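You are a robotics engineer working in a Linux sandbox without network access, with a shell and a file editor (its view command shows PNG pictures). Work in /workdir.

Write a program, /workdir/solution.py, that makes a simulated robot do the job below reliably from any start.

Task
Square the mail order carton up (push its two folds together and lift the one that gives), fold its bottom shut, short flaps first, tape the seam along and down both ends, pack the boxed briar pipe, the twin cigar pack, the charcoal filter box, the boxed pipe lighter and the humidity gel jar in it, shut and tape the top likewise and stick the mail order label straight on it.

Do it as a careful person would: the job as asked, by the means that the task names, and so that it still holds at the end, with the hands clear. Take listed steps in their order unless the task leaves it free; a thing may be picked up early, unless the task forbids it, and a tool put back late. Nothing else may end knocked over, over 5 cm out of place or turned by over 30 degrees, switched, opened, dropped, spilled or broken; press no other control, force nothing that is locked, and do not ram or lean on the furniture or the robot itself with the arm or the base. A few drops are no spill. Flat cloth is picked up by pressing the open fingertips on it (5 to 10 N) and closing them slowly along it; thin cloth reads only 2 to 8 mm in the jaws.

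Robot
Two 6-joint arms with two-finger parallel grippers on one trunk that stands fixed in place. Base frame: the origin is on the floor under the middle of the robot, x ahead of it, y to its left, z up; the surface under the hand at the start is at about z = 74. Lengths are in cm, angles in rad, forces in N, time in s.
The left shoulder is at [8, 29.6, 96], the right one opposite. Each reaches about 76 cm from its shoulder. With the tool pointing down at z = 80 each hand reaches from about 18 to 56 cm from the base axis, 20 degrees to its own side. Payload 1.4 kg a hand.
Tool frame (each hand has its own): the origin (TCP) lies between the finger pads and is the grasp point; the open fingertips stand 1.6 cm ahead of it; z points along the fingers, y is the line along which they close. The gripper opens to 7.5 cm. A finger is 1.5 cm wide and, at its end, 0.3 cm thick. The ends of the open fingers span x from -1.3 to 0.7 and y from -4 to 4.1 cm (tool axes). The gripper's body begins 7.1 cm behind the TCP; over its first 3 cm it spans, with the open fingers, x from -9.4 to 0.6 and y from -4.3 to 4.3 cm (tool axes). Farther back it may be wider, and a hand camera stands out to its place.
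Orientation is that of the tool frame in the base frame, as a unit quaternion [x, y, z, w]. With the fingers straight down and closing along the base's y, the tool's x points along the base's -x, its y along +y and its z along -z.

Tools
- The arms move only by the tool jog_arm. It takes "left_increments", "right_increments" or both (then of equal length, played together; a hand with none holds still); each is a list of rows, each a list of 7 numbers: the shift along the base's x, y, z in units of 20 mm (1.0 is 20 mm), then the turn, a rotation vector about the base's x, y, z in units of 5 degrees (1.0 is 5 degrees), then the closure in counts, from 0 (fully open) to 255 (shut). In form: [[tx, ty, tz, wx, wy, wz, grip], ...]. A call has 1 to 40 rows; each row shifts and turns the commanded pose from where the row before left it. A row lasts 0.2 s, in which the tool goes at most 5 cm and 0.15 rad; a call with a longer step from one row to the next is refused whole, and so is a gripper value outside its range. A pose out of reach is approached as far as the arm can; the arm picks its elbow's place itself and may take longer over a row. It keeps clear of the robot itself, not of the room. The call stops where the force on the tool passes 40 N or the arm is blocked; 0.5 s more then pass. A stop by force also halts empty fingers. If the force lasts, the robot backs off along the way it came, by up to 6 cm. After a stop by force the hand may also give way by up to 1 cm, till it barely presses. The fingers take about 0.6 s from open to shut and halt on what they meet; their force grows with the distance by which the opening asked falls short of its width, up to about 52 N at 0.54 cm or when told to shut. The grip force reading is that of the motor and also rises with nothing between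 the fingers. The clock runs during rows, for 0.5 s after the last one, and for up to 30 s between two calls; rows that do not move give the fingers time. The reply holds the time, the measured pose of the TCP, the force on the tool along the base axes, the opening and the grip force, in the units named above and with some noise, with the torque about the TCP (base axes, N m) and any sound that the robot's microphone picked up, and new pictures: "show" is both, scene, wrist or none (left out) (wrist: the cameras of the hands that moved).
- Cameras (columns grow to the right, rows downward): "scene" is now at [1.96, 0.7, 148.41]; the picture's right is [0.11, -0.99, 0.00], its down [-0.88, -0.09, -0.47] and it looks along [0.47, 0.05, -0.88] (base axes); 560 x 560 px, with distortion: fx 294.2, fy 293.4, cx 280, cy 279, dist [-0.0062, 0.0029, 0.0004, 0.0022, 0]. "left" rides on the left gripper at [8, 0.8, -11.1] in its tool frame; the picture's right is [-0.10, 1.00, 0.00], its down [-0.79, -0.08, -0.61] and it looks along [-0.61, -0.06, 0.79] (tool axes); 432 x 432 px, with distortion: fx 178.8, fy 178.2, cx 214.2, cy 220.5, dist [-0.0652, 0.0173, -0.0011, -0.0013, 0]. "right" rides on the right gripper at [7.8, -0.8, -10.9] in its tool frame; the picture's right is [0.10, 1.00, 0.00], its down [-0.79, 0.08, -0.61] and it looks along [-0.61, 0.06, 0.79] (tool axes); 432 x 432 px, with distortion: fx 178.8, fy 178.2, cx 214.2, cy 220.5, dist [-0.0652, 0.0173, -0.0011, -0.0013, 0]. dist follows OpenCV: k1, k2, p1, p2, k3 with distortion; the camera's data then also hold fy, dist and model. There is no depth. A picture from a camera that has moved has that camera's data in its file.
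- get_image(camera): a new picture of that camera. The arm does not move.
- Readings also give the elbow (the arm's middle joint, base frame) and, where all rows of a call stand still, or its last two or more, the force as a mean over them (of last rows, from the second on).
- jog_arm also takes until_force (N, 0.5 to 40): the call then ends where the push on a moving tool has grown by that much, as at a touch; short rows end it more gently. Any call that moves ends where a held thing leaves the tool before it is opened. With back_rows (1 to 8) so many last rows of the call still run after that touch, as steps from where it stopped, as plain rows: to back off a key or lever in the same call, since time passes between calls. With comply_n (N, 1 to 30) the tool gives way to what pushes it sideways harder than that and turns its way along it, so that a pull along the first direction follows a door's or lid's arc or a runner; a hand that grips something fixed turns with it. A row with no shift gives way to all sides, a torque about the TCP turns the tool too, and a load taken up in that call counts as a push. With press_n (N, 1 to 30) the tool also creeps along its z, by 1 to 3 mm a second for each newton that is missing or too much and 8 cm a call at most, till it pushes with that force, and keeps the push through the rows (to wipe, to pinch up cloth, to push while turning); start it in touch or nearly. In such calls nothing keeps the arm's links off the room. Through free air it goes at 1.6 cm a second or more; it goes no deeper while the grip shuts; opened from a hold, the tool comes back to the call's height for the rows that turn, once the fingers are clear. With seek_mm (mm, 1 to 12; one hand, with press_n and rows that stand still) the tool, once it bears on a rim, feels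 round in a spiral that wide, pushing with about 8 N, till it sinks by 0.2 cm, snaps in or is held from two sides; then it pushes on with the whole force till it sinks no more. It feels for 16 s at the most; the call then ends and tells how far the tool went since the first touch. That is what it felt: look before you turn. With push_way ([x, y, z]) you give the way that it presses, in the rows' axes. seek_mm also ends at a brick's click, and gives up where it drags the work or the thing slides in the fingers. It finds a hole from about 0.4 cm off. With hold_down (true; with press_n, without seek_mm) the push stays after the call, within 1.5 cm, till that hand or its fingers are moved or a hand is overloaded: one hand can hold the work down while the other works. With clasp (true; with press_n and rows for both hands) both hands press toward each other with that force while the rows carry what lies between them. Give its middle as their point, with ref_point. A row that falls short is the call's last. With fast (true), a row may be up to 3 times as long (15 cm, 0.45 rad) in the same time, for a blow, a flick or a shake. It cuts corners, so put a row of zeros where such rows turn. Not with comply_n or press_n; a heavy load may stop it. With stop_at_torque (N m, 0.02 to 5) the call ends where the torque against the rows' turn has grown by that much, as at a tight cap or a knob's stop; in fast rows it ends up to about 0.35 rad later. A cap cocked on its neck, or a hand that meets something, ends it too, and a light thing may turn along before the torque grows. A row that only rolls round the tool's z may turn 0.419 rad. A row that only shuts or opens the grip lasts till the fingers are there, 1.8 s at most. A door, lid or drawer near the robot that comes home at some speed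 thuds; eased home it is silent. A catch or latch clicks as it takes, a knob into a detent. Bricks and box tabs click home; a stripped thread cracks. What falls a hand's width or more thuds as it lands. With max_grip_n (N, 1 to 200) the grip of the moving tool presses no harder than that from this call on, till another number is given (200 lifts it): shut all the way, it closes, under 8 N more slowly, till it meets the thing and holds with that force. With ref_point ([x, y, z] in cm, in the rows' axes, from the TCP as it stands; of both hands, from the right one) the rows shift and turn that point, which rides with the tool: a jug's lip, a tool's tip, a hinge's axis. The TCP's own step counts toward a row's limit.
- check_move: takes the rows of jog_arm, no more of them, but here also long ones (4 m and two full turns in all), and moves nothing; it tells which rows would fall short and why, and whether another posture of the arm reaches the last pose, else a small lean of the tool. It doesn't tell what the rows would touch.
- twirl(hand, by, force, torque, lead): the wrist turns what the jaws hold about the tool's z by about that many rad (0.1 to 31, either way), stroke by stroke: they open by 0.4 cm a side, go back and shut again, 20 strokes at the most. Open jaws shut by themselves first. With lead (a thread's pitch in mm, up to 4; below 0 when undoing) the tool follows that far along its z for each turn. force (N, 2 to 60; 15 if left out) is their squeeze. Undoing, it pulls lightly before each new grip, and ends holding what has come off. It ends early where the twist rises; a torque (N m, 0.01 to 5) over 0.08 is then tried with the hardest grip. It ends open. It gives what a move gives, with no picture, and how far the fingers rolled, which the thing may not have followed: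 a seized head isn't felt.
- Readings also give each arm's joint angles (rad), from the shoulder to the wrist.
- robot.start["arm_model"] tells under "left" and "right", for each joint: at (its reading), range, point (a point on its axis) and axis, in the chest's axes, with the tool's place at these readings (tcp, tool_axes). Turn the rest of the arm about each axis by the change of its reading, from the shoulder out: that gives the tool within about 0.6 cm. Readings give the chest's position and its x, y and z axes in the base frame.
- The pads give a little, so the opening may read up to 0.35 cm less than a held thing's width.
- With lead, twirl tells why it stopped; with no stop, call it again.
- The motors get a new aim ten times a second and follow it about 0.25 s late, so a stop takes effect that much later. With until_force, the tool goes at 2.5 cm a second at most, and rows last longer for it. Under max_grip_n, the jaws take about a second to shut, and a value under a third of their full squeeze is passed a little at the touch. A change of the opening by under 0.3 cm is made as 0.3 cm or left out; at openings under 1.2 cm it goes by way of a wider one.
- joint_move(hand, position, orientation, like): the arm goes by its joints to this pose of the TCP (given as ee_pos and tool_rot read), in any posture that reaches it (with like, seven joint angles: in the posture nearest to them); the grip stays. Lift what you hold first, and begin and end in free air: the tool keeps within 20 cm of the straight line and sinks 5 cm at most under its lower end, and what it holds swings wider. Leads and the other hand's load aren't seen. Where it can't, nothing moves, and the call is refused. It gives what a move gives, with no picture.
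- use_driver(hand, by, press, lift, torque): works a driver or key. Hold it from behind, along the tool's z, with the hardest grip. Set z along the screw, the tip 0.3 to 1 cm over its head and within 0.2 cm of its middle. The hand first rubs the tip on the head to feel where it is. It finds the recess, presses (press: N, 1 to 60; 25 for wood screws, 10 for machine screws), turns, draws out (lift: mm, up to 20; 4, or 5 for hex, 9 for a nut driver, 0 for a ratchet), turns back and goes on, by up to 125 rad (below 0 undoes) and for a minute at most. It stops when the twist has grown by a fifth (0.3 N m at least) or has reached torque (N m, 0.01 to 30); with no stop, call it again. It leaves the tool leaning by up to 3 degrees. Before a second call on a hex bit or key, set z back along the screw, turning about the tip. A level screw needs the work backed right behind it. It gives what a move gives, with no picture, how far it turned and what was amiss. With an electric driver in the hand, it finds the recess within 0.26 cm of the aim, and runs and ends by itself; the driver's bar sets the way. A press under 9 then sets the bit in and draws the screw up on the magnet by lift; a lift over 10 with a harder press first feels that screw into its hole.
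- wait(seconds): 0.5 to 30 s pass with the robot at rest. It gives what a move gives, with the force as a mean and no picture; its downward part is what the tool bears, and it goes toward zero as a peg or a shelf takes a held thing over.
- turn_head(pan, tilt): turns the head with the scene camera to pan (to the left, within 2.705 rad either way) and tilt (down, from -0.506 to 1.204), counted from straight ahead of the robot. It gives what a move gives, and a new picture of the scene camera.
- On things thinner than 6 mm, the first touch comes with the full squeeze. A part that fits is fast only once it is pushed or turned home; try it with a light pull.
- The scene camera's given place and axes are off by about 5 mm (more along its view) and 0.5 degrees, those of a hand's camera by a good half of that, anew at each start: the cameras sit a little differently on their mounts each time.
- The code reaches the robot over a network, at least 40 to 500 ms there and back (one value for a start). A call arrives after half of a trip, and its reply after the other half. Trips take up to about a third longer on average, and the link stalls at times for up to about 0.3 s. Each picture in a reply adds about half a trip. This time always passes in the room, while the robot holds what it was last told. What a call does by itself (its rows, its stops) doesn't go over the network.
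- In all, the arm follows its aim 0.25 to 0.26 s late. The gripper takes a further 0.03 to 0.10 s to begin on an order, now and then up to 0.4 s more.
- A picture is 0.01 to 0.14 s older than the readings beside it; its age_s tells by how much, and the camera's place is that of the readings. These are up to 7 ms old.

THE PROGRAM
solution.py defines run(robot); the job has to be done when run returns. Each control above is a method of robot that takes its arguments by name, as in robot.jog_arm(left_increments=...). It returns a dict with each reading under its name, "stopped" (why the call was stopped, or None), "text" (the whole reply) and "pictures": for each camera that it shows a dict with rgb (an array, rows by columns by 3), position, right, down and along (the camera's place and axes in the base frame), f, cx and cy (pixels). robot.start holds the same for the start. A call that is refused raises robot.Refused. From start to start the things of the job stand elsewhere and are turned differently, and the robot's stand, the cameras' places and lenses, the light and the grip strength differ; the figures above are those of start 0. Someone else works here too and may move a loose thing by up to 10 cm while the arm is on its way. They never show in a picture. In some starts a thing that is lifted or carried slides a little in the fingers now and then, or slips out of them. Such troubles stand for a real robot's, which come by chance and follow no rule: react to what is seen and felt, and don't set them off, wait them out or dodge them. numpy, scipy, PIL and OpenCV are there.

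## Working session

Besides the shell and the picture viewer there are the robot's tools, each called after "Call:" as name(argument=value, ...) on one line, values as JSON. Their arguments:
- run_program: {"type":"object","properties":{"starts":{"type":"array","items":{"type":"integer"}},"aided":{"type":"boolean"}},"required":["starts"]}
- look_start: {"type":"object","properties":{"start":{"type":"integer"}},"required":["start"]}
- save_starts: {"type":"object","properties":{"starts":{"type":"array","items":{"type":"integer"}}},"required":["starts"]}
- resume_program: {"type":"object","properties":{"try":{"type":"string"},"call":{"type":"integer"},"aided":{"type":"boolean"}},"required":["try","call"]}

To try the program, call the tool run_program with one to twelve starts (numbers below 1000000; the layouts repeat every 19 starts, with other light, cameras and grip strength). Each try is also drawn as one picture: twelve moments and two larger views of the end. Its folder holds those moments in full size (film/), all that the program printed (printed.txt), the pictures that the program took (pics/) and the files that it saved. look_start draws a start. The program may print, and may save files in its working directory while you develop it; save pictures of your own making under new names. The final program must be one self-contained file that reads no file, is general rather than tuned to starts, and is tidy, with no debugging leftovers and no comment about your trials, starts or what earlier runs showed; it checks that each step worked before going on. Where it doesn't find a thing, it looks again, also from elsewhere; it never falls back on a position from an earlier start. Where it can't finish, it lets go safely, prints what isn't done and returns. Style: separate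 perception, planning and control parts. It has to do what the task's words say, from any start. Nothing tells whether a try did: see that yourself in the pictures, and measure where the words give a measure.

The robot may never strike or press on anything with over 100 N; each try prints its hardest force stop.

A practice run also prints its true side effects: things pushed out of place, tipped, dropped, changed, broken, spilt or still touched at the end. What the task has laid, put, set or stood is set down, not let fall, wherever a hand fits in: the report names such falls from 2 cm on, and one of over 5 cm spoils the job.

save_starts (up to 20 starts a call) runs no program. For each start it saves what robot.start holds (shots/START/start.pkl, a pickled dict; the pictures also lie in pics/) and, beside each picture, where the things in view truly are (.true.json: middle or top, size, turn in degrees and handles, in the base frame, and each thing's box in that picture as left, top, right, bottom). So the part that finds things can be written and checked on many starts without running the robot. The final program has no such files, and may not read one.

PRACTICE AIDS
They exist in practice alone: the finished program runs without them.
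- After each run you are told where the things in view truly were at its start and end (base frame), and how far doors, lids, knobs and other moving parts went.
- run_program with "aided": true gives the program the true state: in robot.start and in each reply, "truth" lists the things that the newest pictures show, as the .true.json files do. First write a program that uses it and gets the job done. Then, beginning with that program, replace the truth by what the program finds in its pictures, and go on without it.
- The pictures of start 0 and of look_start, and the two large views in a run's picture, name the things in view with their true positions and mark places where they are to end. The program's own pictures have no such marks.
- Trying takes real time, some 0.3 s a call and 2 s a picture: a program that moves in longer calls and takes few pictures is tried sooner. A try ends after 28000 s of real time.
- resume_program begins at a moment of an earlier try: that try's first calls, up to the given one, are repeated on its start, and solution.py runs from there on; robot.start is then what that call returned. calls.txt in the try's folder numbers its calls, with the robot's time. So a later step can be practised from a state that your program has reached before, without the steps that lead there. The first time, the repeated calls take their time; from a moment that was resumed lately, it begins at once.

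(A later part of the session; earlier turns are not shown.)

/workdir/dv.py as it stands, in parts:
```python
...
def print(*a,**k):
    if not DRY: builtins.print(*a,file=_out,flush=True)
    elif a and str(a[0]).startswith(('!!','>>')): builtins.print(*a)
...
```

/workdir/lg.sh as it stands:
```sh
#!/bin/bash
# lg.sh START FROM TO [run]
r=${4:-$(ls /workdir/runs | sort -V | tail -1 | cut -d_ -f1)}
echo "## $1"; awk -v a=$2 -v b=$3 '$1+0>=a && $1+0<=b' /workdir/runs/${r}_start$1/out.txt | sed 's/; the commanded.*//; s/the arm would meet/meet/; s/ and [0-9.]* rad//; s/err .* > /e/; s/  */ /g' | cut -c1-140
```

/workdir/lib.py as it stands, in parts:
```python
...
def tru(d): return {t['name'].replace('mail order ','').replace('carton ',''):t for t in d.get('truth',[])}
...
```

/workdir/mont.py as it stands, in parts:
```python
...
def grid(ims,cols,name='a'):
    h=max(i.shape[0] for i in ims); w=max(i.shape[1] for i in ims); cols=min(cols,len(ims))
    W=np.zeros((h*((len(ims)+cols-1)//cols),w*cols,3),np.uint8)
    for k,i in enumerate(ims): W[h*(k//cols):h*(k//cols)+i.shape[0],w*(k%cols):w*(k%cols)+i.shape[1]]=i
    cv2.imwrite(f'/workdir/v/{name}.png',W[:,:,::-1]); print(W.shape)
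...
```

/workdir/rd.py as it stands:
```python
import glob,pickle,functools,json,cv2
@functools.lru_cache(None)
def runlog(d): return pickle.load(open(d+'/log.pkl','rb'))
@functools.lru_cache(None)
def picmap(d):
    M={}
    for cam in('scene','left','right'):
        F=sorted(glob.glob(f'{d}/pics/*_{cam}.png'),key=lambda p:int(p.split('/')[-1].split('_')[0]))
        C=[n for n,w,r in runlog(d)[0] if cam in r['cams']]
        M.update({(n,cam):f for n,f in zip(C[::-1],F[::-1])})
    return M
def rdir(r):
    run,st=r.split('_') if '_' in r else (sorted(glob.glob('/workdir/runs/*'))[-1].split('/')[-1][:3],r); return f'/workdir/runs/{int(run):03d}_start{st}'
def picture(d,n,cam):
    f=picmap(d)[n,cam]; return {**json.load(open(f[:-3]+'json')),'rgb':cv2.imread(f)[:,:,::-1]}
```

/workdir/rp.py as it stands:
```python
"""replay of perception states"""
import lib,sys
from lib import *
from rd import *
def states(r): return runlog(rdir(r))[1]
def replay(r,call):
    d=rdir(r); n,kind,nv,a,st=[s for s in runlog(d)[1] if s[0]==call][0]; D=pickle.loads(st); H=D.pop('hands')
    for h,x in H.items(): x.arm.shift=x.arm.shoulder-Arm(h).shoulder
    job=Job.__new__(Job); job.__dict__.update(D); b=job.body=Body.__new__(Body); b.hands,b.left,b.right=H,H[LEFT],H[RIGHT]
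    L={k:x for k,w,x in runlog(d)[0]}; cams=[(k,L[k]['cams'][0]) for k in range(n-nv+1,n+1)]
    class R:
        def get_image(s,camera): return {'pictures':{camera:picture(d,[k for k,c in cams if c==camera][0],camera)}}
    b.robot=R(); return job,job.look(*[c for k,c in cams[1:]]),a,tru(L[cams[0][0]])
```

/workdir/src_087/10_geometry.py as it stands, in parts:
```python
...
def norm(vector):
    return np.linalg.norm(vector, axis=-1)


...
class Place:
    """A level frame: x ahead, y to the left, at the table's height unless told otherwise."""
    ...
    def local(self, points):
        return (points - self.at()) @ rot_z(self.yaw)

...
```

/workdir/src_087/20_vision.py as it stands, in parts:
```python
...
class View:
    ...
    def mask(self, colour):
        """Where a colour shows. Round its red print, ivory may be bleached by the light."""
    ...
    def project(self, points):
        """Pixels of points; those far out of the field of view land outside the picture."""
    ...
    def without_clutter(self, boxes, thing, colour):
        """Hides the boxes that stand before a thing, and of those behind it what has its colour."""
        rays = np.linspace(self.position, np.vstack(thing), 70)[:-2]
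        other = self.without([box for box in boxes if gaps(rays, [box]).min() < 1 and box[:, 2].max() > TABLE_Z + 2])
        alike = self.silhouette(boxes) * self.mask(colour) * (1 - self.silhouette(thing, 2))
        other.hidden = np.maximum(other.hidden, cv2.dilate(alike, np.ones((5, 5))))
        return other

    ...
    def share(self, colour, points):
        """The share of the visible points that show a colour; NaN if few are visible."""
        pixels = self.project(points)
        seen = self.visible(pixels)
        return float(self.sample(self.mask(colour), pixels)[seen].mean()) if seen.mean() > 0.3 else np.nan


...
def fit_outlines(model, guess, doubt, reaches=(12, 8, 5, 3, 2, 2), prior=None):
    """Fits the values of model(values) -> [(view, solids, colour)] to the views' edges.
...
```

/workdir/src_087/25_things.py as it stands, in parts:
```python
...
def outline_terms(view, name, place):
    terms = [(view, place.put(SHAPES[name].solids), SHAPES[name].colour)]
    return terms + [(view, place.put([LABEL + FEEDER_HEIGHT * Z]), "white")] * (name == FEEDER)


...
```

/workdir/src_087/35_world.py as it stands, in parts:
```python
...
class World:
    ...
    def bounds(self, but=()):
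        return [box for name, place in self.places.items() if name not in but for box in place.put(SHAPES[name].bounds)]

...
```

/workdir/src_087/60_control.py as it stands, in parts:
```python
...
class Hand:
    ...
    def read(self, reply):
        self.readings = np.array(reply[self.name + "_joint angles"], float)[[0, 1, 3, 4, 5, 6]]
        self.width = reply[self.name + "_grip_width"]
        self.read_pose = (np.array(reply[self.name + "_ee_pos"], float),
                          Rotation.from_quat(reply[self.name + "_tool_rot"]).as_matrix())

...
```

Call:
run_program(starts=[211,214,215,217,218], aided=true)

```text
start 211: the program ran to its end; ended at 1480 s after 600 calls; force stops 1, the hardest at 41 N; side effects: none; picture: runs/088_start211/film.png
truly, at the start (base frame, cm): mail order carton middle [47.9, -8.3, 74.2], turned -83.0 degrees; boxed briar pipe middle [69.9, 3.8, 75.9], turned -16.0 degrees; mail order carton inside top [43.5, -8.9, 82.8], turned -83.0 degrees; twin cigar pack middle [54.0, 27.5, 75.3], turned -89.0 degrees; charcoal filter box middle [52.2, 12.1, 75.7], turned -156.0 degrees; boxed pipe lighter middle [38.0, 33.1, 75.4], turned -170.0 degrees; humidity gel jar middle [42.4, 9.7, 75.9], turned 122.0 degrees; mail order label middle [70.1, -32.8, 81.5], turned -85.0 degrees; mail order carton left bottom flap middle [38.5, -5.5, 74.9], turned to 0.0 degrees (shut 90.0, open 0.0); mail order carton back bottom flap middle [40.8, -26.3, 75.2], turned to 0.0 degrees (shut 90.0, open 0.0); mail order carton left wall middle [47.4, -4.3, 74.9], turned to 2.0 degrees (shut 90.0, open 0.0); mail order carton front bottom flap middle [38.6, -9.5, 74.2], turned to 0.0 degrees (shut 90.0, open 0.0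); red tape gun middle [56.3, -48.2, 76.9], turned 15.0 degrees; mail order carton left top flap middle [56.3, -3.1, 74.9], turned to 0.0 degrees (shut 90.0, open 0.0); mail order carton back wall middle [50.1, -25.1, 75.2], turned to 178.0 degrees (shut 90.0, open 0.0); mail order carton front top flap middle [57.2, -7.1, 74.2], turned to 0.0 degrees (shut 90.0, open 0.0)
truly, at the end (base frame, cm): mail order carton middle [55.0, -3.0, 79.2], turned -33.0 degrees; mail order label middle [51.9, -7.0, 84.5], turned -122.0 degrees
truly, parts that move: mail order carton left bottom flap turns from 90 (shut) to 0 (open) degrees: 0 at the start, 0 to 136.7 on the way, 89.7 at the end; mail order carton back bottom flap turns from 90 (shut) to 0 (open) degrees: 0 at the start, -6.6 to 90.3 on the way, 90 at the end; mail order carton left wall turns from 90 (shut) to 0 (open) degrees: 2 at the start, 2 to 111.6 on the way, 88.5 at the end; mail order carton front bottom flap turns from 90 (shut) to 0 (open) degrees: 0 at the start, -1.1 to 90.3 on the way, 90 at the end; mail order carton left top flap turns from 90 (shut) to 0 (open) degrees: 0 at the start, -1.9 to 115.8 on the way, 90 at the end; mail order carton back wall turns from 90 (shut) to 0 (open) degrees: 178 at the start, 68.4 to 178 on the way, 91.5 at the end; mail order carton front top flap turns from 90 (shut) to 0 (open) degrees: 0 at the start, -3 to 90.3 on the way, 90.3 at the end; mail order carton back top flap turns from 90 (shut) to 0 (open) degrees: 0 at the start, -1.2 to 90.3 on the way, 90.2 at the end

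start 214: the program ran to its end; ended at 1313 s after 586 calls; force stops 0; side effects: none; picture: runs/088_start214/film.png
truly, at the start (base frame, cm): mail order carton middle [45.3, -7.8, 74.2], turned -57.0 degrees; boxed briar pipe middle [66.0, 13.5, 75.9], turned 26.0 degrees; mail order carton inside top [41.6, -10.2, 82.8], turned -57.0 degrees; twin cigar pack middle [51.7, 20.7, 75.3], turned -76.0 degrees; charcoal filter box middle [44.1, 13.9, 75.7], turned -75.0 degrees; boxed pipe lighter middle [60.3, 28.6, 75.4], turned -11.0 degrees; humidity gel jar middle [33.8, 15.0, 75.9], turned 126.0 degrees; mail order label middle [74.2, -41.8, 81.5], turned -95.0 degrees; mail order carton left bottom flap middle [35.6, -9.4, 74.9], turned to 0.0 degrees (shut 90.0, open 0.0); mail order carton front bottom flap middle [37.5, -12.9, 74.2], turned to 0.0 degrees (shut 90.0, open 0.0); mail order carton left wall middle [43.1, -4.4, 74.9], turned to 2.0 degrees (shut 90.0, open 0.0); mail order carton back bottom flap middle [46.8, -27.1, 75.2], turned to 0.0 degrees (shut 90.0, open 0.0); mail order carton left top flap middle [50.6, 0.5, 74.9], turned to 0.0 degrees (shut 90.0, open 0.0); mail order carton front top flap middle [53.2, -2.6, 74.2], turned to 0.0 degrees (shut 90.0, open 0.0); mail order carton back wall middle [54.7, -22.0, 75.2], turned to 178.0 degrees (shut 90.0, open 0.0); mail order carton back top flap middle [62.5, -16.8, 75.2], turned to 0.0 degrees (shut 90.0, open 0.0)
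truly, at the end (base frame, cm): mail order carton middle [50.9, -0.1, 79.2], turned -27.0 degrees; mail order label middle [47.9, -4.6, 84.5], turned -116.0 degrees
truly, parts that move: mail order carton left bottom flap turns from 90 (shut) to 0 (open) degrees: 0 at the start, 0 to 129.9 on the way, 89.7 at the end; mail order carton front bottom flap turns from 90 (shut) to 0 (open) degrees: 0 at the start, -0.2 to 90.3 on the way, 90 at the end; mail order carton left wall turns from 90 (shut) to 0 (open) degrees: 2 at the start, 2 to 110.2 on the way, 88.6 at the end; mail order carton back bottom flap turns from 90 (shut) to 0 (open) degrees: 0 at the start, -5.7 to 90.3 on the way, 90 at the end; mail order carton left top flap turns from 90 (shut) to 0 (open) degrees: 0 at the start, -1.5 to 111.4 on the way, 89.9 at the end; mail order carton front top flap turns from 90 (shut) to 0 (open) degrees: 0 at the start, -4 to 90.3 on the way, 90.2 at the end; mail order carton back wall turns from 90 (shut) to 0 (open) degrees: 178 at the start, 69.8 to 178 on the way, 91.4 at the end; mail order carton back top flap turns from 90 (shut) to 0 (open) degrees: 0 at the start, -2.1 to 90.3 on the way, 90.2 at the end

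start 215: the program ran to its end; ended at 1243 s after 535 calls; force stops 0; side effects: none; picture: runs/088_start215/film.png
truly, at the start (base frame, cm): mail order carton middle [47.5, -6.1, 74.2], turned -66.0 degrees; boxed briar pipe middle [71.6, 19.8, 75.9], turned 85.0 degrees; mail order carton inside top [43.4, -7.9, 82.8], turned -66.0 degrees; twin cigar pack middle [68.7, -0.6, 75.3], turned 82.0 degrees; charcoal filter box middle [52.1, 18.3, 75.7], turned -137.0 degrees; boxed pipe lighter middle [41.7, 35.7, 75.4], turned 104.0 degrees; humidity gel jar middle [51.3, 30.2, 75.9], turned -9.0 degrees; mail order label middle [66.1, -38.1, 81.5], turned -120.0 degrees; mail order carton left bottom flap middle [37.6, -6.0, 74.9], turned to 0.0 degrees (shut 90.0, open 0.0); mail order carton front bottom flap middle [38.9, -9.8, 74.2], turned to 0.0 degrees (shut 90.0, open 0.0); mail order carton left wall middle [45.9, -2.4, 74.9], turned to 2.0 degrees (shut 90.0, open 0.0); mail order carton back bottom flap middle [45.7, -25.4, 75.2], turned to 0.0 degrees (shut 90.0, open 0.0); mail order carton back wall middle [54.3, -21.6, 75.2], turned to 178.0 degrees (shut 90.0, open 0.0); mail order carton left top flap middle [54.1, 1.2, 74.9], turned to 0.0 degrees (shut 90.0, open 0.0); mail order carton front top flap middle [56.1, -2.3, 74.2], turned to 0.0 degrees (shut 90.0, open 0.0); mail order carton back top flap middle [62.9, -17.9, 75.2], turned to 0.0 degrees (shut 90.0, open 0.0)
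truly, at the end (base frame, cm): mail order label middle [48.9, -4.3, 84.5], turned -117.0 degrees
truly, parts that move: mail order carton left bottom flap turns from 90 (shut) to 0 (open) degrees: 0 at the start, 0 to 135.9 on the way, 89.7 at the end; mail order carton front bottom flap turns from 90 (shut) to 0 (open) degrees: 0 at the start, 0 to 90.3 on the way, 90 at the end; mail order carton left wall turns from 90 (shut) to 0 (open) degrees: 2 at the start, 2 to 110.8 on the way, 89.4 at the end; mail order carton back bottom flap turns from 90 (shut) to 0 (open) degrees: 0 at the start, -6.1 to 90 on the way, 90 at the end; mail order carton back wall turns from 90 (shut) to 0 (open) degrees: 178 at the start, 69.2 to 178 on the way, 90.6 at the end; mail order carton left top flap turns from 90 (shut) to 0 (open) degrees: 0 at the start, -1.5 to 114.2 on the way, 89.9 at the end; mail order carton front top flap turns from 90 (shut) to 0 (open) degrees: 0 at the start, -4.4 to 90.2 on the way, 90.2 at the end; mail order carton back top flap turns from 90 (shut) to 0 (open) degrees: 0 at the start, -2 to 90.3 on the way, 90.2 at the end

start 217: the program ran to its end; ended at 1505 s after 574 calls; force stops 0; side effects: none; picture: runs/088_start217/film.png
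truly, at the start (base frame, cm): boxed briar pipe middle [67.5, 20.6, 75.9], turned 70.0 degrees; mail order carton inside top [37.9, 0.8, 82.8], turned -102.0 degrees; twin cigar pack middle [57.3, 33.3, 75.3], turned -64.0 degrees; charcoal filter box middle [67.0, -2.5, 75.7], turned -136.0 degrees; boxed pipe lighter middle [43.1, 29.0, 75.4], turned -3.0 degrees; humidity gel jar middle [42.1, 19.1, 75.9], turned 162.0 degrees; mail order label middle [60.5, -36.8, 81.5], turned -101.0 degrees; mail order carton left bottom flap middle [34.3, 5.6, 74.9], turned to 0.0 degrees (shut 90.0, open 0.0); mail order carton left wall middle [43.1, 3.8, 74.9], turned to 2.0 degrees (shut 90.0, open 0.0); mail order carton front bottom flap middle [33.1, 1.8, 74.2], turned to 0.0 degrees (shut 90.0, open 0.0); red tape gun middle [50.4, -54.5, 76.9], turned -3.0 degrees; mail order carton right bottom flap middle [29.1, -18.8, 74.5], turned to -0.0 degrees (shut 90.0, open 0.0); mail order carton right wall middle [37.9, -20.7, 74.5], turned to 2.0 degrees (shut 90.0, open 0.0); mail order carton back bottom flap middle [29.5, -14.8, 75.2], turned to 0.0 degrees (shut 90.0, open 0.0); mail order carton back wall middle [38.7, -16.8, 75.2], turned to 178.0 degrees (shut 90.0, open 0.0); mail order carton left top flap middle [51.9, 1.9, 74.9], turned to 0.0 degrees (shut 90.0, open 0.0)
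truly, at the end (base frame, cm): mail order label middle [48.4, -6.2, 84.5], turned -119.0 degrees
truly, parts that move: mail order carton left bottom flap turns from 90 (shut) to 0 (open) degrees: 0 at the start, 0 to 132.4 on the way, 89.7 at the end; mail order carton left wall turns from 90 (shut) to 0 (open) degrees: 2 at the start, 2 to 112.5 on the way, 88.8 at the end; mail order carton front bottom flap turns from 90 (shut) to 0 (open) degrees: 0 at the start, 0 to 90.3 on the way, 90 at the end; mail order carton right bottom flap turns from 90 (shut) to 0 (open) degrees: -0 at the start, -0.1 to 151.6 on the way, 89.7 at the end; mail order carton right wall turns from 90 (shut) to 0 (open) degrees: 2 at the start, 2 to 112.5 on the way, 88.8 at the end; mail order carton back bottom flap turns from 90 (shut) to 0 (open) degrees: 0 at the start, -6 to 90.3 on the way, 90 at the end; mail order carton back wall turns from 90 (shut) to 0 (open) degrees: 178 at the start, 67.5 to 178 on the way, 91.2 at the end; mail order carton left top flap turns from 90 (shut) to 0 (open) degrees: 0 at the start, -1.3 to 117.8 on the way, 90 at the end

start 218: the program ran to its end; ended at 1126 s after 497 calls; force stops 0; side effects: none; picture: runs/088_start218/film.png
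truly, at the start (base frame, cm): mail order carton middle [37.0, 3.4, 74.2], turned -98.0 degrees; boxed briar pipe middle [58.5, 10.3, 75.9], turned -84.0 degrees; mail order carton inside top [32.6, 4.0, 82.8], turned -98.0 degrees; twin cigar pack middle [38.0, 39.1, 75.3], turned -84.0 degrees; charcoal filter box middle [46.7, 32.5, 75.7], turned 101.0 degrees; boxed pipe lighter middle [58.4, 27.5, 75.4], turned 21.0 degrees; humidity gel jar middle [27.9, 29.9, 75.9], turned -30.0 degrees; mail order label middle [48.9, -35.1, 81.5], turned -98.0 degrees; mail order carton back bottom flap middle [25.4, -12.1, 75.2], turned to 0.0 degrees (shut 90.0, open 0.0); mail order carton front bottom flap middle [27.7, 4.7, 74.2], turned to 0.0 degrees (shut 90.0, open 0.0); mail order carton back wall middle [34.7, -13.4, 75.2], turned to 178.0 degrees (shut 90.0, open 0.0); mail order carton left bottom flap middle [28.7, 8.6, 74.9], turned to 0.0 degrees (shut 90.0, open 0.0); mail order carton left wall middle [37.6, 7.4, 74.9], turned to 2.0 degrees (shut 90.0, open 0.0); mail order carton back top flap middle [44.0, -14.7, 75.2], turned to 0.0 degrees (shut 90.0, open 0.0); mail order carton front top flap middle [46.3, 2.1, 74.2], turned to 0.0 degrees (shut 90.0, open 0.0); mail order carton left top flap middle [46.5, 6.2, 74.9], turned to 0.0 degrees (shut 90.0, open 0.0)
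truly, at the end (base frame, cm): mail order carton middle [51.2, -4.2, 79.2], turned -39.0 degrees; mail order label middle [48.1, -8.4, 84.6], turned -131.0 degrees; red tape gun middle [29.5, -47.7, 76.9], turned 13.0 degrees
truly, parts that move: mail order carton back bottom flap turns from 90 (shut) to 0 (open) degrees: 0 at the start, -6.1 to 90.3 on the way, 90 at the end; mail order carton front bottom flap turns from 90 (shut) to 0 (open) degrees: 0 at the start, -0.3 to 90.3 on the way, 90 at the end; mail order carton back wall turns from 90 (shut) to 0 (open) degrees: 178 at the start, 70 to 178 on the way, 91.6 at the end; mail order carton left bottom flap turns from 90 (shut) to 0 (open) degrees: 0 at the start, 0 to 138.6 on the way, 89.7 at the end; mail order carton left wall turns from 90 (shut) to 0 (open) degrees: 2 at the start, 2 to 110 on the way, 88.4 at the end; mail order carton back top flap turns from 90 (shut) to 0 (open) degrees: 0 at the start, -1.1 to 90.3 on the way, 90.2 at the end; mail order carton front top flap turns from 90 (shut) to 0 (open) degrees: 0 at the start, -2.4 to 89.9 on the way, 89.8 at the end; mail order carton left top flap turns from 90 (shut) to 0 (open) degrees: 0 at the start, -1.4 to 118.3 on the way, 89.9 at the end
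```

```bash
cd /workdir && export OMP_NUM_THREADS=1; grep -H "PRINT\|END" runs/088_start*/out.txt | cut -c10-150; python3 tp.py 088 | cut -c1-200; cat tp.py; grep -A40 "===== 13" runs/088_start211/out.txt | cut -c1-130
```

```text
start211/out.txt:75 PRINT Trouble: stopped in row 27 (left hand): the held thing left the tool; the commanded pose is now the measured one.
start211/out.txt:237 PRINT Trouble: the bottom is not taped from end to end.
start211/out.txt:282 PRINT Trouble: the bottom is not taped from end to end.
start211/out.txt:572 PRINT Trouble: stopped in row 4 (right hand): the force on the tool passed its limit at 41 N (the readings are from afte
start211/out.txt:597 END ok
start214/out.txt:217 PRINT Trouble: the tape does not stick.
start214/out.txt:264 PRINT Trouble: the tape does not stick.
start214/out.txt:583 END ok
start215/out.txt:532 END ok
start217/out.txt:99 PRINT Trouble: not found: filter box.
start217/out.txt:114 PRINT Trouble: not found: filter box.
start217/out.txt:129 PRINT Trouble: not found: filter box.
start217/out.txt:571 END ok
start218/out.txt:414 PRINT Trouble: stopped in row 6 (right hand): the held thing left the tool; the commanded pose is now the measured one.
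start218/out.txt:491 END ok
088_211 |213 0.4/92 0.4/93r 0.5/93r 0.6/93rr 0.7/91rrr 1.4/91r
      |258 1.0/90 1.2/90r 1.1/90rr 1.0/90rr 1.2/90rrr 2.1/90r
      |303 -0.6/90 -0.3/90r -0.7/90r -0.5/90rr -0.2/89rrr 0.6/89rr 0.3/89r
      |527 0.3/90 0.4/90rSr -0.9/88 0.3/90r 0.4/90r 0.6/89rrr 1.2/89r 1.0/89rSr
088_214 |216 0.3/95 0.3/95
      |257 1.0/92 0.9/92r 1.2/92 0.9/92Sr 1.1/90S
      |296 -0.4/92 -0.4/92r -0.5/92r -0.6/91rr -0.4/90rrr 0.2/90r 0.3/91r
      |517 -0.1/91 0.0/91rSr -0.1/90r -0.1/90rr -0.2/89rrr 0.7/89r 0.4/89rSr
088_215 |243 -0.2/90 -0.2/91r -0.3/91r -0.2/91rr -0.1/90rrr 0.8/91r 0.6/90r
      |466 -0.5/91 -0.4/91rSr -0.5/90r -0.3/90rr -0.1/90rrr 0.8/89r 0.6/89rSr
088_217 |282 0.2/90 0.2/90r 0.3/90r 0.2/90rr 0.3/90rrr 0.9/90r 0.7/90r
      |505 0.1/90 0.0/90rrSrr -0.1/90r 0.0/90rr -0.2/90rrr 0.5/89r 0.3/89rSr
088_218 |200 0.2/90 0.1/90r 0.1/89r 0.3/90rr 0.6/90rrr 1.3/90r 1.0/90r
      |440 -0.7/92 -0.6/92rSr -0.9/91r -0.6/92rr -0.4/91rrr 0.4/90r 0.2/90rSr
import sys,glob,re
from rd import *
from lib import *
for d in sorted(sum((glob.glob(f'/workdir/runs/{r}_start*') for r in sys.argv[1:]),[])):
    try: L=runlog(d)[0]
    except Exception: continue
    S={int(m[1]):Place(*map(float,m[2].split(','))) for m in re.finditer(r'(\d+) +SEE 1 \((.*?)\)',open(d+'/out.txt').read())}
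    out=[];prev='';last=-99
    for n,w,r in L:
        T=tru(r); C=S.get(n) or (C if n>min(S,default=1e9) else None)
        if w.startswith(('roll_tape','mount_edge')) or re.fullmatch(r'tape\d+',w) and (r.get('heard')):
            g=T.get('red tape gun')
            if n-last>8: out.append(f'|{n}')
            last=n
            if g: p=C.local(np.array(g['centre'])); out.append(f"{p[0]:.1f}/{g['tilt']}"+(r.get('heard') or '').replace('rip','r').replace('snap','S').replace(', ',''))
        prev=w
    print(d.split('/')[-1].replace('start',''),' '.join(out).replace(' |','\n      |'))
553 ===== 13 stick the label on
554   plan peel_label399 r 1.2 25 30 0
557   CONFIRM label feeder 1 (70.1,-32.6,4.1) lab(0.0,0.2,-0.9)
558 peel_label400 R(0.0,-0.0,0.3)  
559 peel_label401 R(0.1,-0.1,-0.1)  
560 peel_label402 R(0.3,-0.0,0.8)w0.04  
561 peel_label404 R(-0.1,0.0,-0.4)  
564   plan stick_labe409 r 0.0 25 30 0
566   SEE 1 (50.5,-10.6,57.2) s91 [90 90 89 90] err (-0.1,0.1,0.0)0.2 > (-0.1,0.2,0.0)0.3
567 stick_labe410 R(0.0,0.1,0.1)  
568 stick_labe411  
569 stick_labe413 R(0.5,0.0,0.6)  
570 stick_labe413 R(0.8,-0.1,0.9)  
571 stick_labe413 R(0.1,0.2,0.6)w1.41  
572 stick_labe413 R(0.3,-0.1,0.1)  stopped in row 4 (right hand): the force on the tool passed its limit at 41 N (the readings are
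572 PRINT Trouble: stopped in row 4 (right hand): the force on the tool passed its limit at 41 N (the readings are from after the 
573 attempt35/let_go232  
574 attempt35/back_off241 R(-0.3,0.1,0.1)w3.91  
575 attempt35/back_off243 R(-0.4,-0.1,-0.8)  
577 attempt35/park112 R(-0.2,-0.1,0.2)  
578 attempt35/park112  
579   SEE 1 (50.3,-10.3,57.2) s91 [90 90 89 90] err (-0.0,-0.2,0.0)0.2 > (-0.2,0.1,0.0)0.2
581 ===== 14 put the tape gun back
582   plan return_gun422 r 0.0 30
585   CONFIRM tape gun 1 (55.0,-51.8,35.3) tap(0.1,-0.1,0.3)
586 return_gun422/pick155 R(-0.0,0.1,0.2)  
587 return_gun422/pick156 R(-0.3,0.3,-0.4)  
588 return_gun422/pick158 R(-0.0,0.1,-0.4)w2.17  
589 return_gun422/pick164 R(-0.1,0.2,-0.6)  
591 set_down317/put173 R(-0.1,0.1,0.2)  
592 set_down317/put174  
593 set_down317/put175 R(0.1,0.0,-0.1)  
594 set_down317/put178  
595 set_down317/put179 R(-0.2,0.0,-0.5)w6.46  
596 set_down317/put180 R(-0.0,0.1,-0.7)  
597 END ok
598 go100 L(-0.1,0.1,0.0)w7.49  
599 PEER left
600 go100 L(-0.1,-0.1,0.1)  
```

```bash
cd /workdir && export OMP_NUM_THREADS=1; cat > t.py <<'EOF'
import glob,re
from rd import *
from lib import *
for d in sorted(glob.glob('/workdir/runs/08[68]_start*')):
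    L=runlog(d)[0]; o=[]
    st=re.findall(r'plan stick_labe\d+ r (.*)',open(d+'/out.txt').read())
    q=None
    for n,w,r in L:
        if w.startswith('stick_labe41') and 'right_force' in r and '/' not in w: 
            o.append('%.0f'%norm(np.array(r['right_force'])))
            if len(o)==6: q=np.array(r['right_joint angles'])[[0,1,3,4,5,6]].round(2); f=r['right_force']
    print(d[-12:],st[0],' '.join(o),q,f)
print([tru(r)['red tape gun'] for n,w,r in L if w.startswith('roll_tape')][0])
EOF
python3 t.py; ./lg.sh 217 60 150 088 | cut -c1-140
```

```text
/086_start23 0.0 12 38 0 4 3 2 3 8 9 9 10 3 [ 0.43  0.68  1.37  0.95  1.47 -0.38] [-1.2, -0.1, 9.0]
/086_start25 0.0 38 30 0 3 1 4 5 2 11 10 9 3 [ 0.42  0.64  1.53  0.49  1.13 -0.5 ] [-1.9, -0.4, 10.8]
/086_start27 0.0 38 30 0 1 3 4 4 5 10 9 9 2 [ 0.43  0.55  1.65  0.42  1.16 -0.52] [-3.3, -1.2, 9.5]
/086_start34 0.0 38 30 0 2 3 2 4 6 8 11 9 4 [ 0.45  0.55  1.68  0.36  1.14 -0.47] [-0.5, 0.2, 8.0]
/086_start36 0.3 12 38 180 3 4 4 3 4 9 10 8 3 [0.42 0.55 1.65 0.88 1.38 2.04] [1.2, 0.9, 8.7]
/086_start39 0.0 0 30 0 4 5 2 4 6 11 8 10 5 [ 0.42  0.94  0.89  1.36  1.45 -0.37] [1.1, 1.6, 11.3]
/086_start40 0.0 25 30 0 3 2 5 5 6 10 11 10 2 [ 0.43  0.84  1.08  0.92  1.26 -0.57] [-1.2, 0.1, 10.1]
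/086_start43 0.0 25 30 0 2 2 2 5 6 11 11 10 2 [ 0.49  0.76  1.23  0.88  1.26 -0.57] [-1.9, 0.1, 10.4]
/086_start45 0.0 38 30 0 3 2 3 4 2 9 11 10 2 [ 0.45  0.63  1.54  0.52  1.16 -0.53] [-2.7, -0.2, 8.7]
/086_start47 0.0 12 45 0 1 3 3 6 5 10 9 9 1 [ 0.46  0.78  1.14  1.    1.35 -0.37] [-2.1, 1.0, 9.3]
/086_start48 0.0 25 30 0 4 3 2 4 4 11 10 10 3 [ 0.44  0.65  1.44  0.68  1.23 -0.44] [1.7, 1.5, 11.0]
/086_start52 0.0 38 30 0 2 2 1 5 4 12 12 11 3 [ 0.43  0.65  1.51  0.56  1.11 -0.55] [0.0, -1.6, 12.1]
088_start211 0.0 25 30 0 3 1 7 3 6 2 [ 0.43  0.8   1.17  0.84  1.28 -0.52] [1.0, 1.0, 1.4]
088_start214 0.0 25 30 0 4 4 3 5 2 12 11 10 2 [ 0.49  0.75  1.26  0.86  1.26 -0.61] [0.8, 1.0, 12.0]
088_start215 0.0 38 30 0 4 3 3 5 5 11 12 10 2 [ 0.44  0.63  1.54  0.52  1.09 -0.52] [-2.9, -0.9, 10.4]
088_start217 0.0 38 30 0 4 2 2 6 5 12 11 10 3 [ 0.44  0.53  1.68  0.4   1.17 -0.51] [-1.5, -1.5, 11.9]
088_start218 0.0 38 30 0 2 4 1 6 5 11 10 10 3 [ 0.38  0.45  1.84  0.25  1.19 -0.35] [-0.2, -0.4, 10.6]
{'name': 'red tape gun', 'centre': [60.3, -20.1, 100.2], 'size': [30.7, 12.5, 5.8], 'yaw': 151.0, 'tilt': 90, 'foot_top_z': [84.8, 115.7], 'handles': [[58.9, -19.3, 109.6]]}
## 217
62 CONFIRM filter box 1 (67.3,-2.3,43.6) fil(0.3,0.2,-0.4)
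63 stage73/pick155 R(-0.1,0.1,0.4) 
64 stage73/pick156 R(-0.2,0.0,-0.2) 
65 stage73/pick158 R(0.1,-0.1,-0.1)w4.86 
66 stage73/pick164 R(-0.1,-0.2,-1.0)w4.59 
69 set_down317/put173 R(-0.0,0.1,-0.1) 
70 set_down317/put174 
71 set_down317/put175 R(0.4,0.3,0.7) 
72 set_down317/put178 
73 set_down317/put179 R(-0.1,-0.1,-0.1)w7.45 
74 set_down317/put180 R(0.2,0.1,-0.0) 
75 plan stage79 l 0.7 0 0 0 180
78 CONFIRM filter box 0 (36.3,-9.2,47.8) fil(-0.2,0.4,0.8)
80 SURVEY missing [] fil(-0.7,0.9,0.1)
80 plan stage79 l 0.6 0 0 0 180
83 CONFIRM filter box 0 (35.8,-8.7,47.1) fil(-0.7,0.9,0.1)
85 SURVEY missing [] fil(0.4,-0.1,-9.8)
85 plan stage79 l 1.5 0 0 0 180
88 CONFIRM filter box 0 (36.9,-9.7,37.2) fil(0.4,-0.1,-9.8)
90 SURVEY missing ['filter box'] fil(0.4,-0.1,-9.8)
92 stage79/find54 R(-0.1,0.3,-0.0) 
93 SURVEY missing ['filter box'] fil(0.4,-0.1,-9.8)
95 stage79/find54 L(0.3,-0.1,0.2) R(-0.0,0.3,0.2) 
96 SURVEY missing ['filter box'] fil(0.4,-0.1,-9.8)
98 stage79/find54 L(0.1,-0.2,-0.1) 
99 SURVEY missing ['filter box'] fil(0.4,-0.1,-9.8)
99 PRINT Trouble: not found: filter box.
100 attempt35/let_go232 
100 plan stage79 l 1.5 0 0 0 180
103 CONFIRM filter box 0 (36.9,-9.7,37.2) fil(0.4,-0.1,-9.8)
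105 SURVEY missing ['filter box'] fil(0.4,-0.1,-9.8)
107 stage79/find54 R(-0.2,0.2,0.0) 
108 SURVEY missing ['filter box'] fil(0.4,-0.1,-9.8)
110 stage79/find54 L(0.3,0.0,0.1) R(-0.1,0.2,0.1) 
111 SURVEY missing ['filter box'] fil(0.4,-0.1,-9.8)
113 stage79/find54 L(-0.1,-0.1,-0.1) 
114 SURVEY missing ['filter box'] fil(0.4,-0.1,-9.8)
114 PRINT Trouble: not found: filter box.
115 attempt35/let_go232 L(-0.0,-0.1,0.0) 
115 plan stage79 l 1.5 0 0 0 180
118 CONFIRM filter box 0 (36.9,-9.7,37.2) fil(0.4,-0.1,-9.8)
120 SURVEY missing ['filter box'] fil(0.4,-0.1,-9.8)
122 stage79/find54 R(0.1,-0.0,-0.0) 
123 SURVEY missing ['filter box'] fil(0.4,-0.1,-9.8)
125 stage79/find54 L(0.1,0.2,0.1) R(-0.1,0.1,0.1) 
126 SURVEY missing ['filter box'] fil(0.4,-0.1,-9.8)
128 stage79/find54 L(-0.1,0.0,-0.2) 
129 SURVEY missing ['filter box'] fil(0.4,-0.1,-9.8)
129 PRINT Trouble: not found: filter box.
130 attempt35/let_go232 R(-0.1,0.0,-0.0) 
130 plan stage79 l 1.5 0 0 0 180
133 CONFIRM filter box 1 (37.1,-9.9,44.6) fil(0.6,-0.3,-2.4)
134 stage79/pick155 L(0.1,-0.3,0.9) 
135 stage79/pick156 L(-0.0,-0.4,0.8) 
136 stage79/pick158 L(0.0,-0.4,0.8)w4.39 
137 stage79/pick164 L(-0.2,0.1,-1.0) 
140 set_down317/put173 L(0.1,0.2,-0.2) 
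141 set_down317/put174 
142 set_down317/put175 L(-0.5,-0.2,-0.3) 
143 set_down317/put178 
144 set_down317/put179 L(-0.4,-0.2,-0.4)w6.49 
145 set_down317/put180 L(0.1,0.1,-0.1) 
147 layout (46.0,8.0,-10.0) (38.0,-12.0,0.0) (40.0,-16.0,5.0) (44.0,-12.0,58.0) (48.0,0.0,30.0) (40.0,8.0,0.0) (44.0,-10.0,15.0) (48.0,-10.0
147 ===== 2 square the carton up
147 plan bring_to_o95 l 0.0 0 15 0 0
148 plan bring_to_o95 r 0.0 0 15 0 0
```

```bash
cd /workdir && export OMP_NUM_THREADS=1; cat > t.py <<'EOF'
from rp import *
from mont import grid,label
import cv2
ims=[]
for call in (78,88):
    job,views,a,T=replay('088_217',call); W=job.world; name=a[0]; g=W.places[name]; sh=SHAPES[name]
    for v in views:
        v2=v.without_clutter(W.bounds((name,))+W.boards,g.put(sh.bounds),sh.colour)
        f=fit_outlines(lambda x:outline_terms(v2,name,Place(*x,g.z)),[*g],(2,2,15),[6,4,3,2,2]); print(call,f, v2.share(sh.colour,*g.put([sh.inside])))
        c=v.project(g.at(up=1)); r=int(9*v.focal[0]/norm(v.position-g.at())); x,y=int(c[0]),int(c[1])
        for im in (np.clip(v.rgb*230,0,255), np.dstack([v2.hidden*255,v.mask(sh.colour)*255,0*v.hidden])):
            im=np.pad(im,((r,r),(r,r),(0,0)))[y:y+2*r,x:x+2*r]
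            ims.append(cv2.resize(im.astype('u1'),(300,300),interpolation=cv2.INTER_NEAREST))
grid(ims,4)
EOF
python3 t.py
```

```text
78 Fit(values=array([36.26, -9.16, 47.85]), support=np.float64(0.0), spread=array([ 2.,  2., 15.])) nan
78 Fit(values=array([36.53, -9.58, 46.64]), support=np.float64(0.375), spread=array([0.18, 0.17, 1.17])) 0.8169642686843872
88 Fit(values=array([36.86, -9.68, 37.16]), support=np.float64(0.0), spread=array([ 2.,  2., 15.])) nan
88 Fit(values=array([36.76, -9.55, 36.65]), support=np.float64(0.05263157894736842), spread=array([ 1.67,  1.34, 13.9 ])) 0.9292762875556946
(600, 1200, 3)
```

View /workdir/v/a.png

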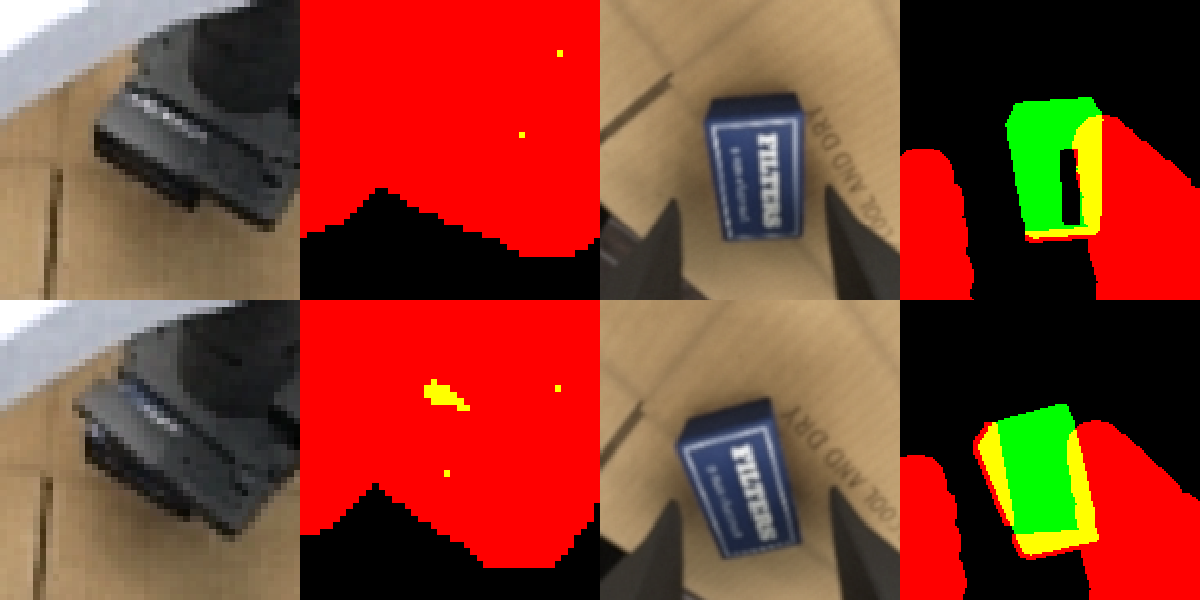

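```bash
cd /workdir && export OMP_NUM_THREADS=1; cat > tr.py <<'EOF'
"""roller offset / gun skew per taping call: tr.py RUN..."""
import sys,glob,re
from rd import *
from lib import *
for d in sorted(sum((glob.glob(f'/workdir/runs/{r}_start*') for r in sys.argv[1:]),[])):
    try: L=runlog(d)[0]
    except Exception: continue
    S={int(m[1]):Place(*map(float,m[2].split(','))) for m in re.finditer(r'(\d+) +SEE 1 \((.*?)\)',open(d+'/out.txt').read())}
    out=[];last=-99;C=None
    for n,w,r in L:
        T=tru(r); C=S.get(n) or C
        if w.startswith(('roll_tape','mount_edge')) or re.fullmatch(r'tape\d+',w) and 'red tape gun' in T and C and C.local(np.array(T['red tape gun']['centre']))[1]>18:
            g=T.get('red tape gun'); c=T.get('carton')
            if n-last>8: out.append(f'|{n}')
            last=n
            if g:
                F=Place(*c['centre'][:2],c['yaw']+90).sub(-8.67) if c else C
                p,h=F.local(np.array([g['centre'],g['handles'][0]]))
                out.append(f"{p[0]+1.5*(p[0]-h[0]):.1f}/{np.degrees((p[0]-h[0])/9.6):.0f}"+'?'*(not c)+(r.get('heard') or '').replace('rip','r').replace('snap','S').replace(', ',''))
    print(d.split('/')[-1].replace('start',''),' '.join(out).replace(' |','\n      |'))
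EOF
python3 tr.py 086 088
```

```text
086_23 |205 17.3/-0 17.2/-0r 17.3/-0r 17.4/-0rr 18.1/1rrr 18.2/-1r 18.1/-1r 17.7/-2
      |475 -0.1/1 -0.1/1rSr -0.5/-0r -0.5/0r -0.3/0rrr -0.1/-2r -0.2/-1rSr -1.0/-3
086_25 |276 17.5/0 17.4/0r 17.2/0r 17.5/0rr 17.8/-1rrr 18.8/-1r 18.5/-2Sr 17.9/-3
      |321 18.0/-0 17.6/-0r 17.5/-0r 18.0/0rr 18.1/-1rrr 19.1/-1rr 18.7/-2 18.2/-3
      |366 16.6/-0 16.7/0r 16.1/-0r 16.5/-0rr 16.6/-1rrr 17.6/-1r 17.6/-1r 16.7/-3
      |587 -0.5/0 -0.2/0rSr -0.3/0r 0.0/0rr -0.1/-1rrr 0.6/-2r 0.3/-3rSr -0.4/-4
086_27 |241 17.5/-0 17.2/0r 17.1/-0r 17.5/0rr 18.1/0rrr 18.0/-2r 18.1/-2r 17.7/-2
      |488 0.3/0 0.1/0rrSr -1.4/-2r 0.2/0r 0.2/0r 0.2/-0rrr 0.3/-3r 0.0/-3rSr -0.2/-2
086_34 |244 17.1/0 17.2/1r 17.2/1r 17.4/1rr 17.2/0rrr 17.7/-1r 17.8/-1r 17.4/-2
      |477 -0.4/1 -0.2/1rSr -0.5/-0r -0.6/-0rr -0.6/-1rrr -0.0/-3r -0.5/-3rSr -0.6/-3
086_36 |258 18.3/3 17.7/3r 18.1/4r 18.1/3rr 18.6/3rrr 19.5/3r 19.1/2 18.0/-0
      |311 20.3/6 19.6/7
      |351 16.7/0 16.1/1r 16.5/1r 16.7/1rr 17.2/2rrr 17.8/1r 17.2/-0r 16.4/-2
      |592 -0.1/1 -0.0/0rSr -1.7/-2 -0.1/0r -0.1/1r 0.0/0rrr 0.4/-1r 0.1/-2rSr -0.1/-2
086_39 |219 16.9/-0 17.3/1r 17.1/1r 17.2/0rr 17.6/-0rrr 18.2/-2r 18.4/-1r 17.6/-2
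      |440 0.3/1 0.5/2rSr -0.1/0r -0.1/0rr -0.0/-0rrr 0.6/-2r 0.2/-2rSr -0.1/-2
086_40 |255 17.3/-0 17.3/-0r 17.6/0r 17.6/0rr 18.1/0rrr 18.5/-2r 18.3/-2r 17.8/-3
      |473 -0.6/0 -0.4/0rSr -2.3/-3 -0.3/1r -0.3/1r -0.5/-0rrr 0.1/-1r -0.5/-2rSr -1.0/-3
086_43 |221 17.7/1 17.5/0r 17.3/0r 17.2/-0rr 17.8/0rrr 18.2/-1rr 18.3/-0r 17.6/-2
      |441 -0.1/1 -0.2/-0rSr -0.3/-0r -0.4/-0rr -0.5/-1rrr 0.4/-2r -0.2/-3rSr -0.5/-3
086_45 |237 17.3/-0 17.1/-0r 17.2/-0r 17.3/0rr 17.8/-1rrr 18.5/-2r 18.3/-2r 17.9/-3
      |474 0.4/0 0.3/0rSr 0.3/0r 0.4/0rr 0.3/0rrr 0.8/-1r 0.3/-2rSr -0.2/-3
086_47 |196 17.9/0 17.5/-0r 17.5/-0r 17.5/0rr 18.0/0rrr 18.6/-0r 18.0/-1r 17.5/-3
      |417 -0.1/1 -0.1/1rSr -0.6/-0r -0.4/0rr -0.5/0rrr -0.5/-2r -0.4/-1rSr -0.6/-1
086_48 |263 17.2/0 17.0/0r 17.1/0r 17.3/1rr 17.5/0rrr 17.9/-1r 17.7/-1r 17.2/-2
      |524 -0.0/1 -0.2/0rrSr -0.3/1r -0.4/0rr -0.1/-0rrr -0.0/-2rr -0.3/-2rSr -0.7/-2
086_52 |177 17.8/0 17.7/0r 17.6/0r 17.6/1rr 18.1/1rrr 18.5/-1r 18.2/-1r 17.9/-2
      |415 0.7/1 0.7/2rSr 0.1/0r 0.3/1rr 0.2/1rrr 0.6/-1r 0.3/-1rSr -0.1/-1
088_211 |213 18.2/2 18.2/2r 18.4/3r 18.5/3rr 18.8/2rrr 19.3/1r 19.1/1 18.6/-1
      |258 18.3/-0 17.7/-0r 17.8/0rr 17.9/-0rr 18.7/0rrr 19.2/-1r 18.8/-2 18.3/-2
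      |303 16.4/-1 16.4/0r 15.8/-1r 16.5/0rr 17.0/0rrr 17.3/-2rr 17.2/-2r 16.6/-3
      |527 0.6/1 0.7/1rSr -1.3/-2 0.6/1r 0.5/0r 0.7/1rrr 0.8/-1r 0.3/-2rSr -0.0/-2
088_214 |216 18.9/4 18.8/4
      |257 18.8/2 18.8/2r 19.2/3 18.9/2Sr 19.1/1S
      |296 17.4/1 17.0/2r 16.9/1r 16.8/1rr 17.2/1rrr 17.6/-0r 17.6/-0r 16.9/-1
      |517 0.0/1 -0.0/0rSr -0.2/-0r -0.1/0rr -0.2/-1rrr 0.6/-2r 0.2/-2rSr -0.4/-3
088_215 |243 17.4/1 17.5/1r 17.1/0r 17.4/1rr 17.5/0rrr 18.1/-1r 17.9/-2r 17.5/-2
      |466 -0.2/1 -0.2/0rSr -0.3/0r -0.2/0rr 0.0/0rrr 0.4/-2r 0.3/-2rSr -0.2/-2
088_217 |282 17.1/-0 16.8/-1r 16.9/-1r 17.2/-1rr 17.7/-0rrr 17.9/-3r 17.8/-2r 17.3/-3
      |505 0.1/0 -0.1/-0rrSrr -0.2/0r -0.1/0rr -0.4/-0rrr -0.1/-2r -0.4/-3rSr -0.7/-2
088_218 |200 17.5/0 17.3/-0r 17.2/-1r 17.5/-0rr 18.1/-0rrr 18.5/-1r 18.0/-2r 17.3/-3
      |440 -0.0/2 0.0/2rSr -0.5/1r -0.1/2rr 0.0/2rrr 0.3/-0r 0.0/-0rSr -0.5/-1
```

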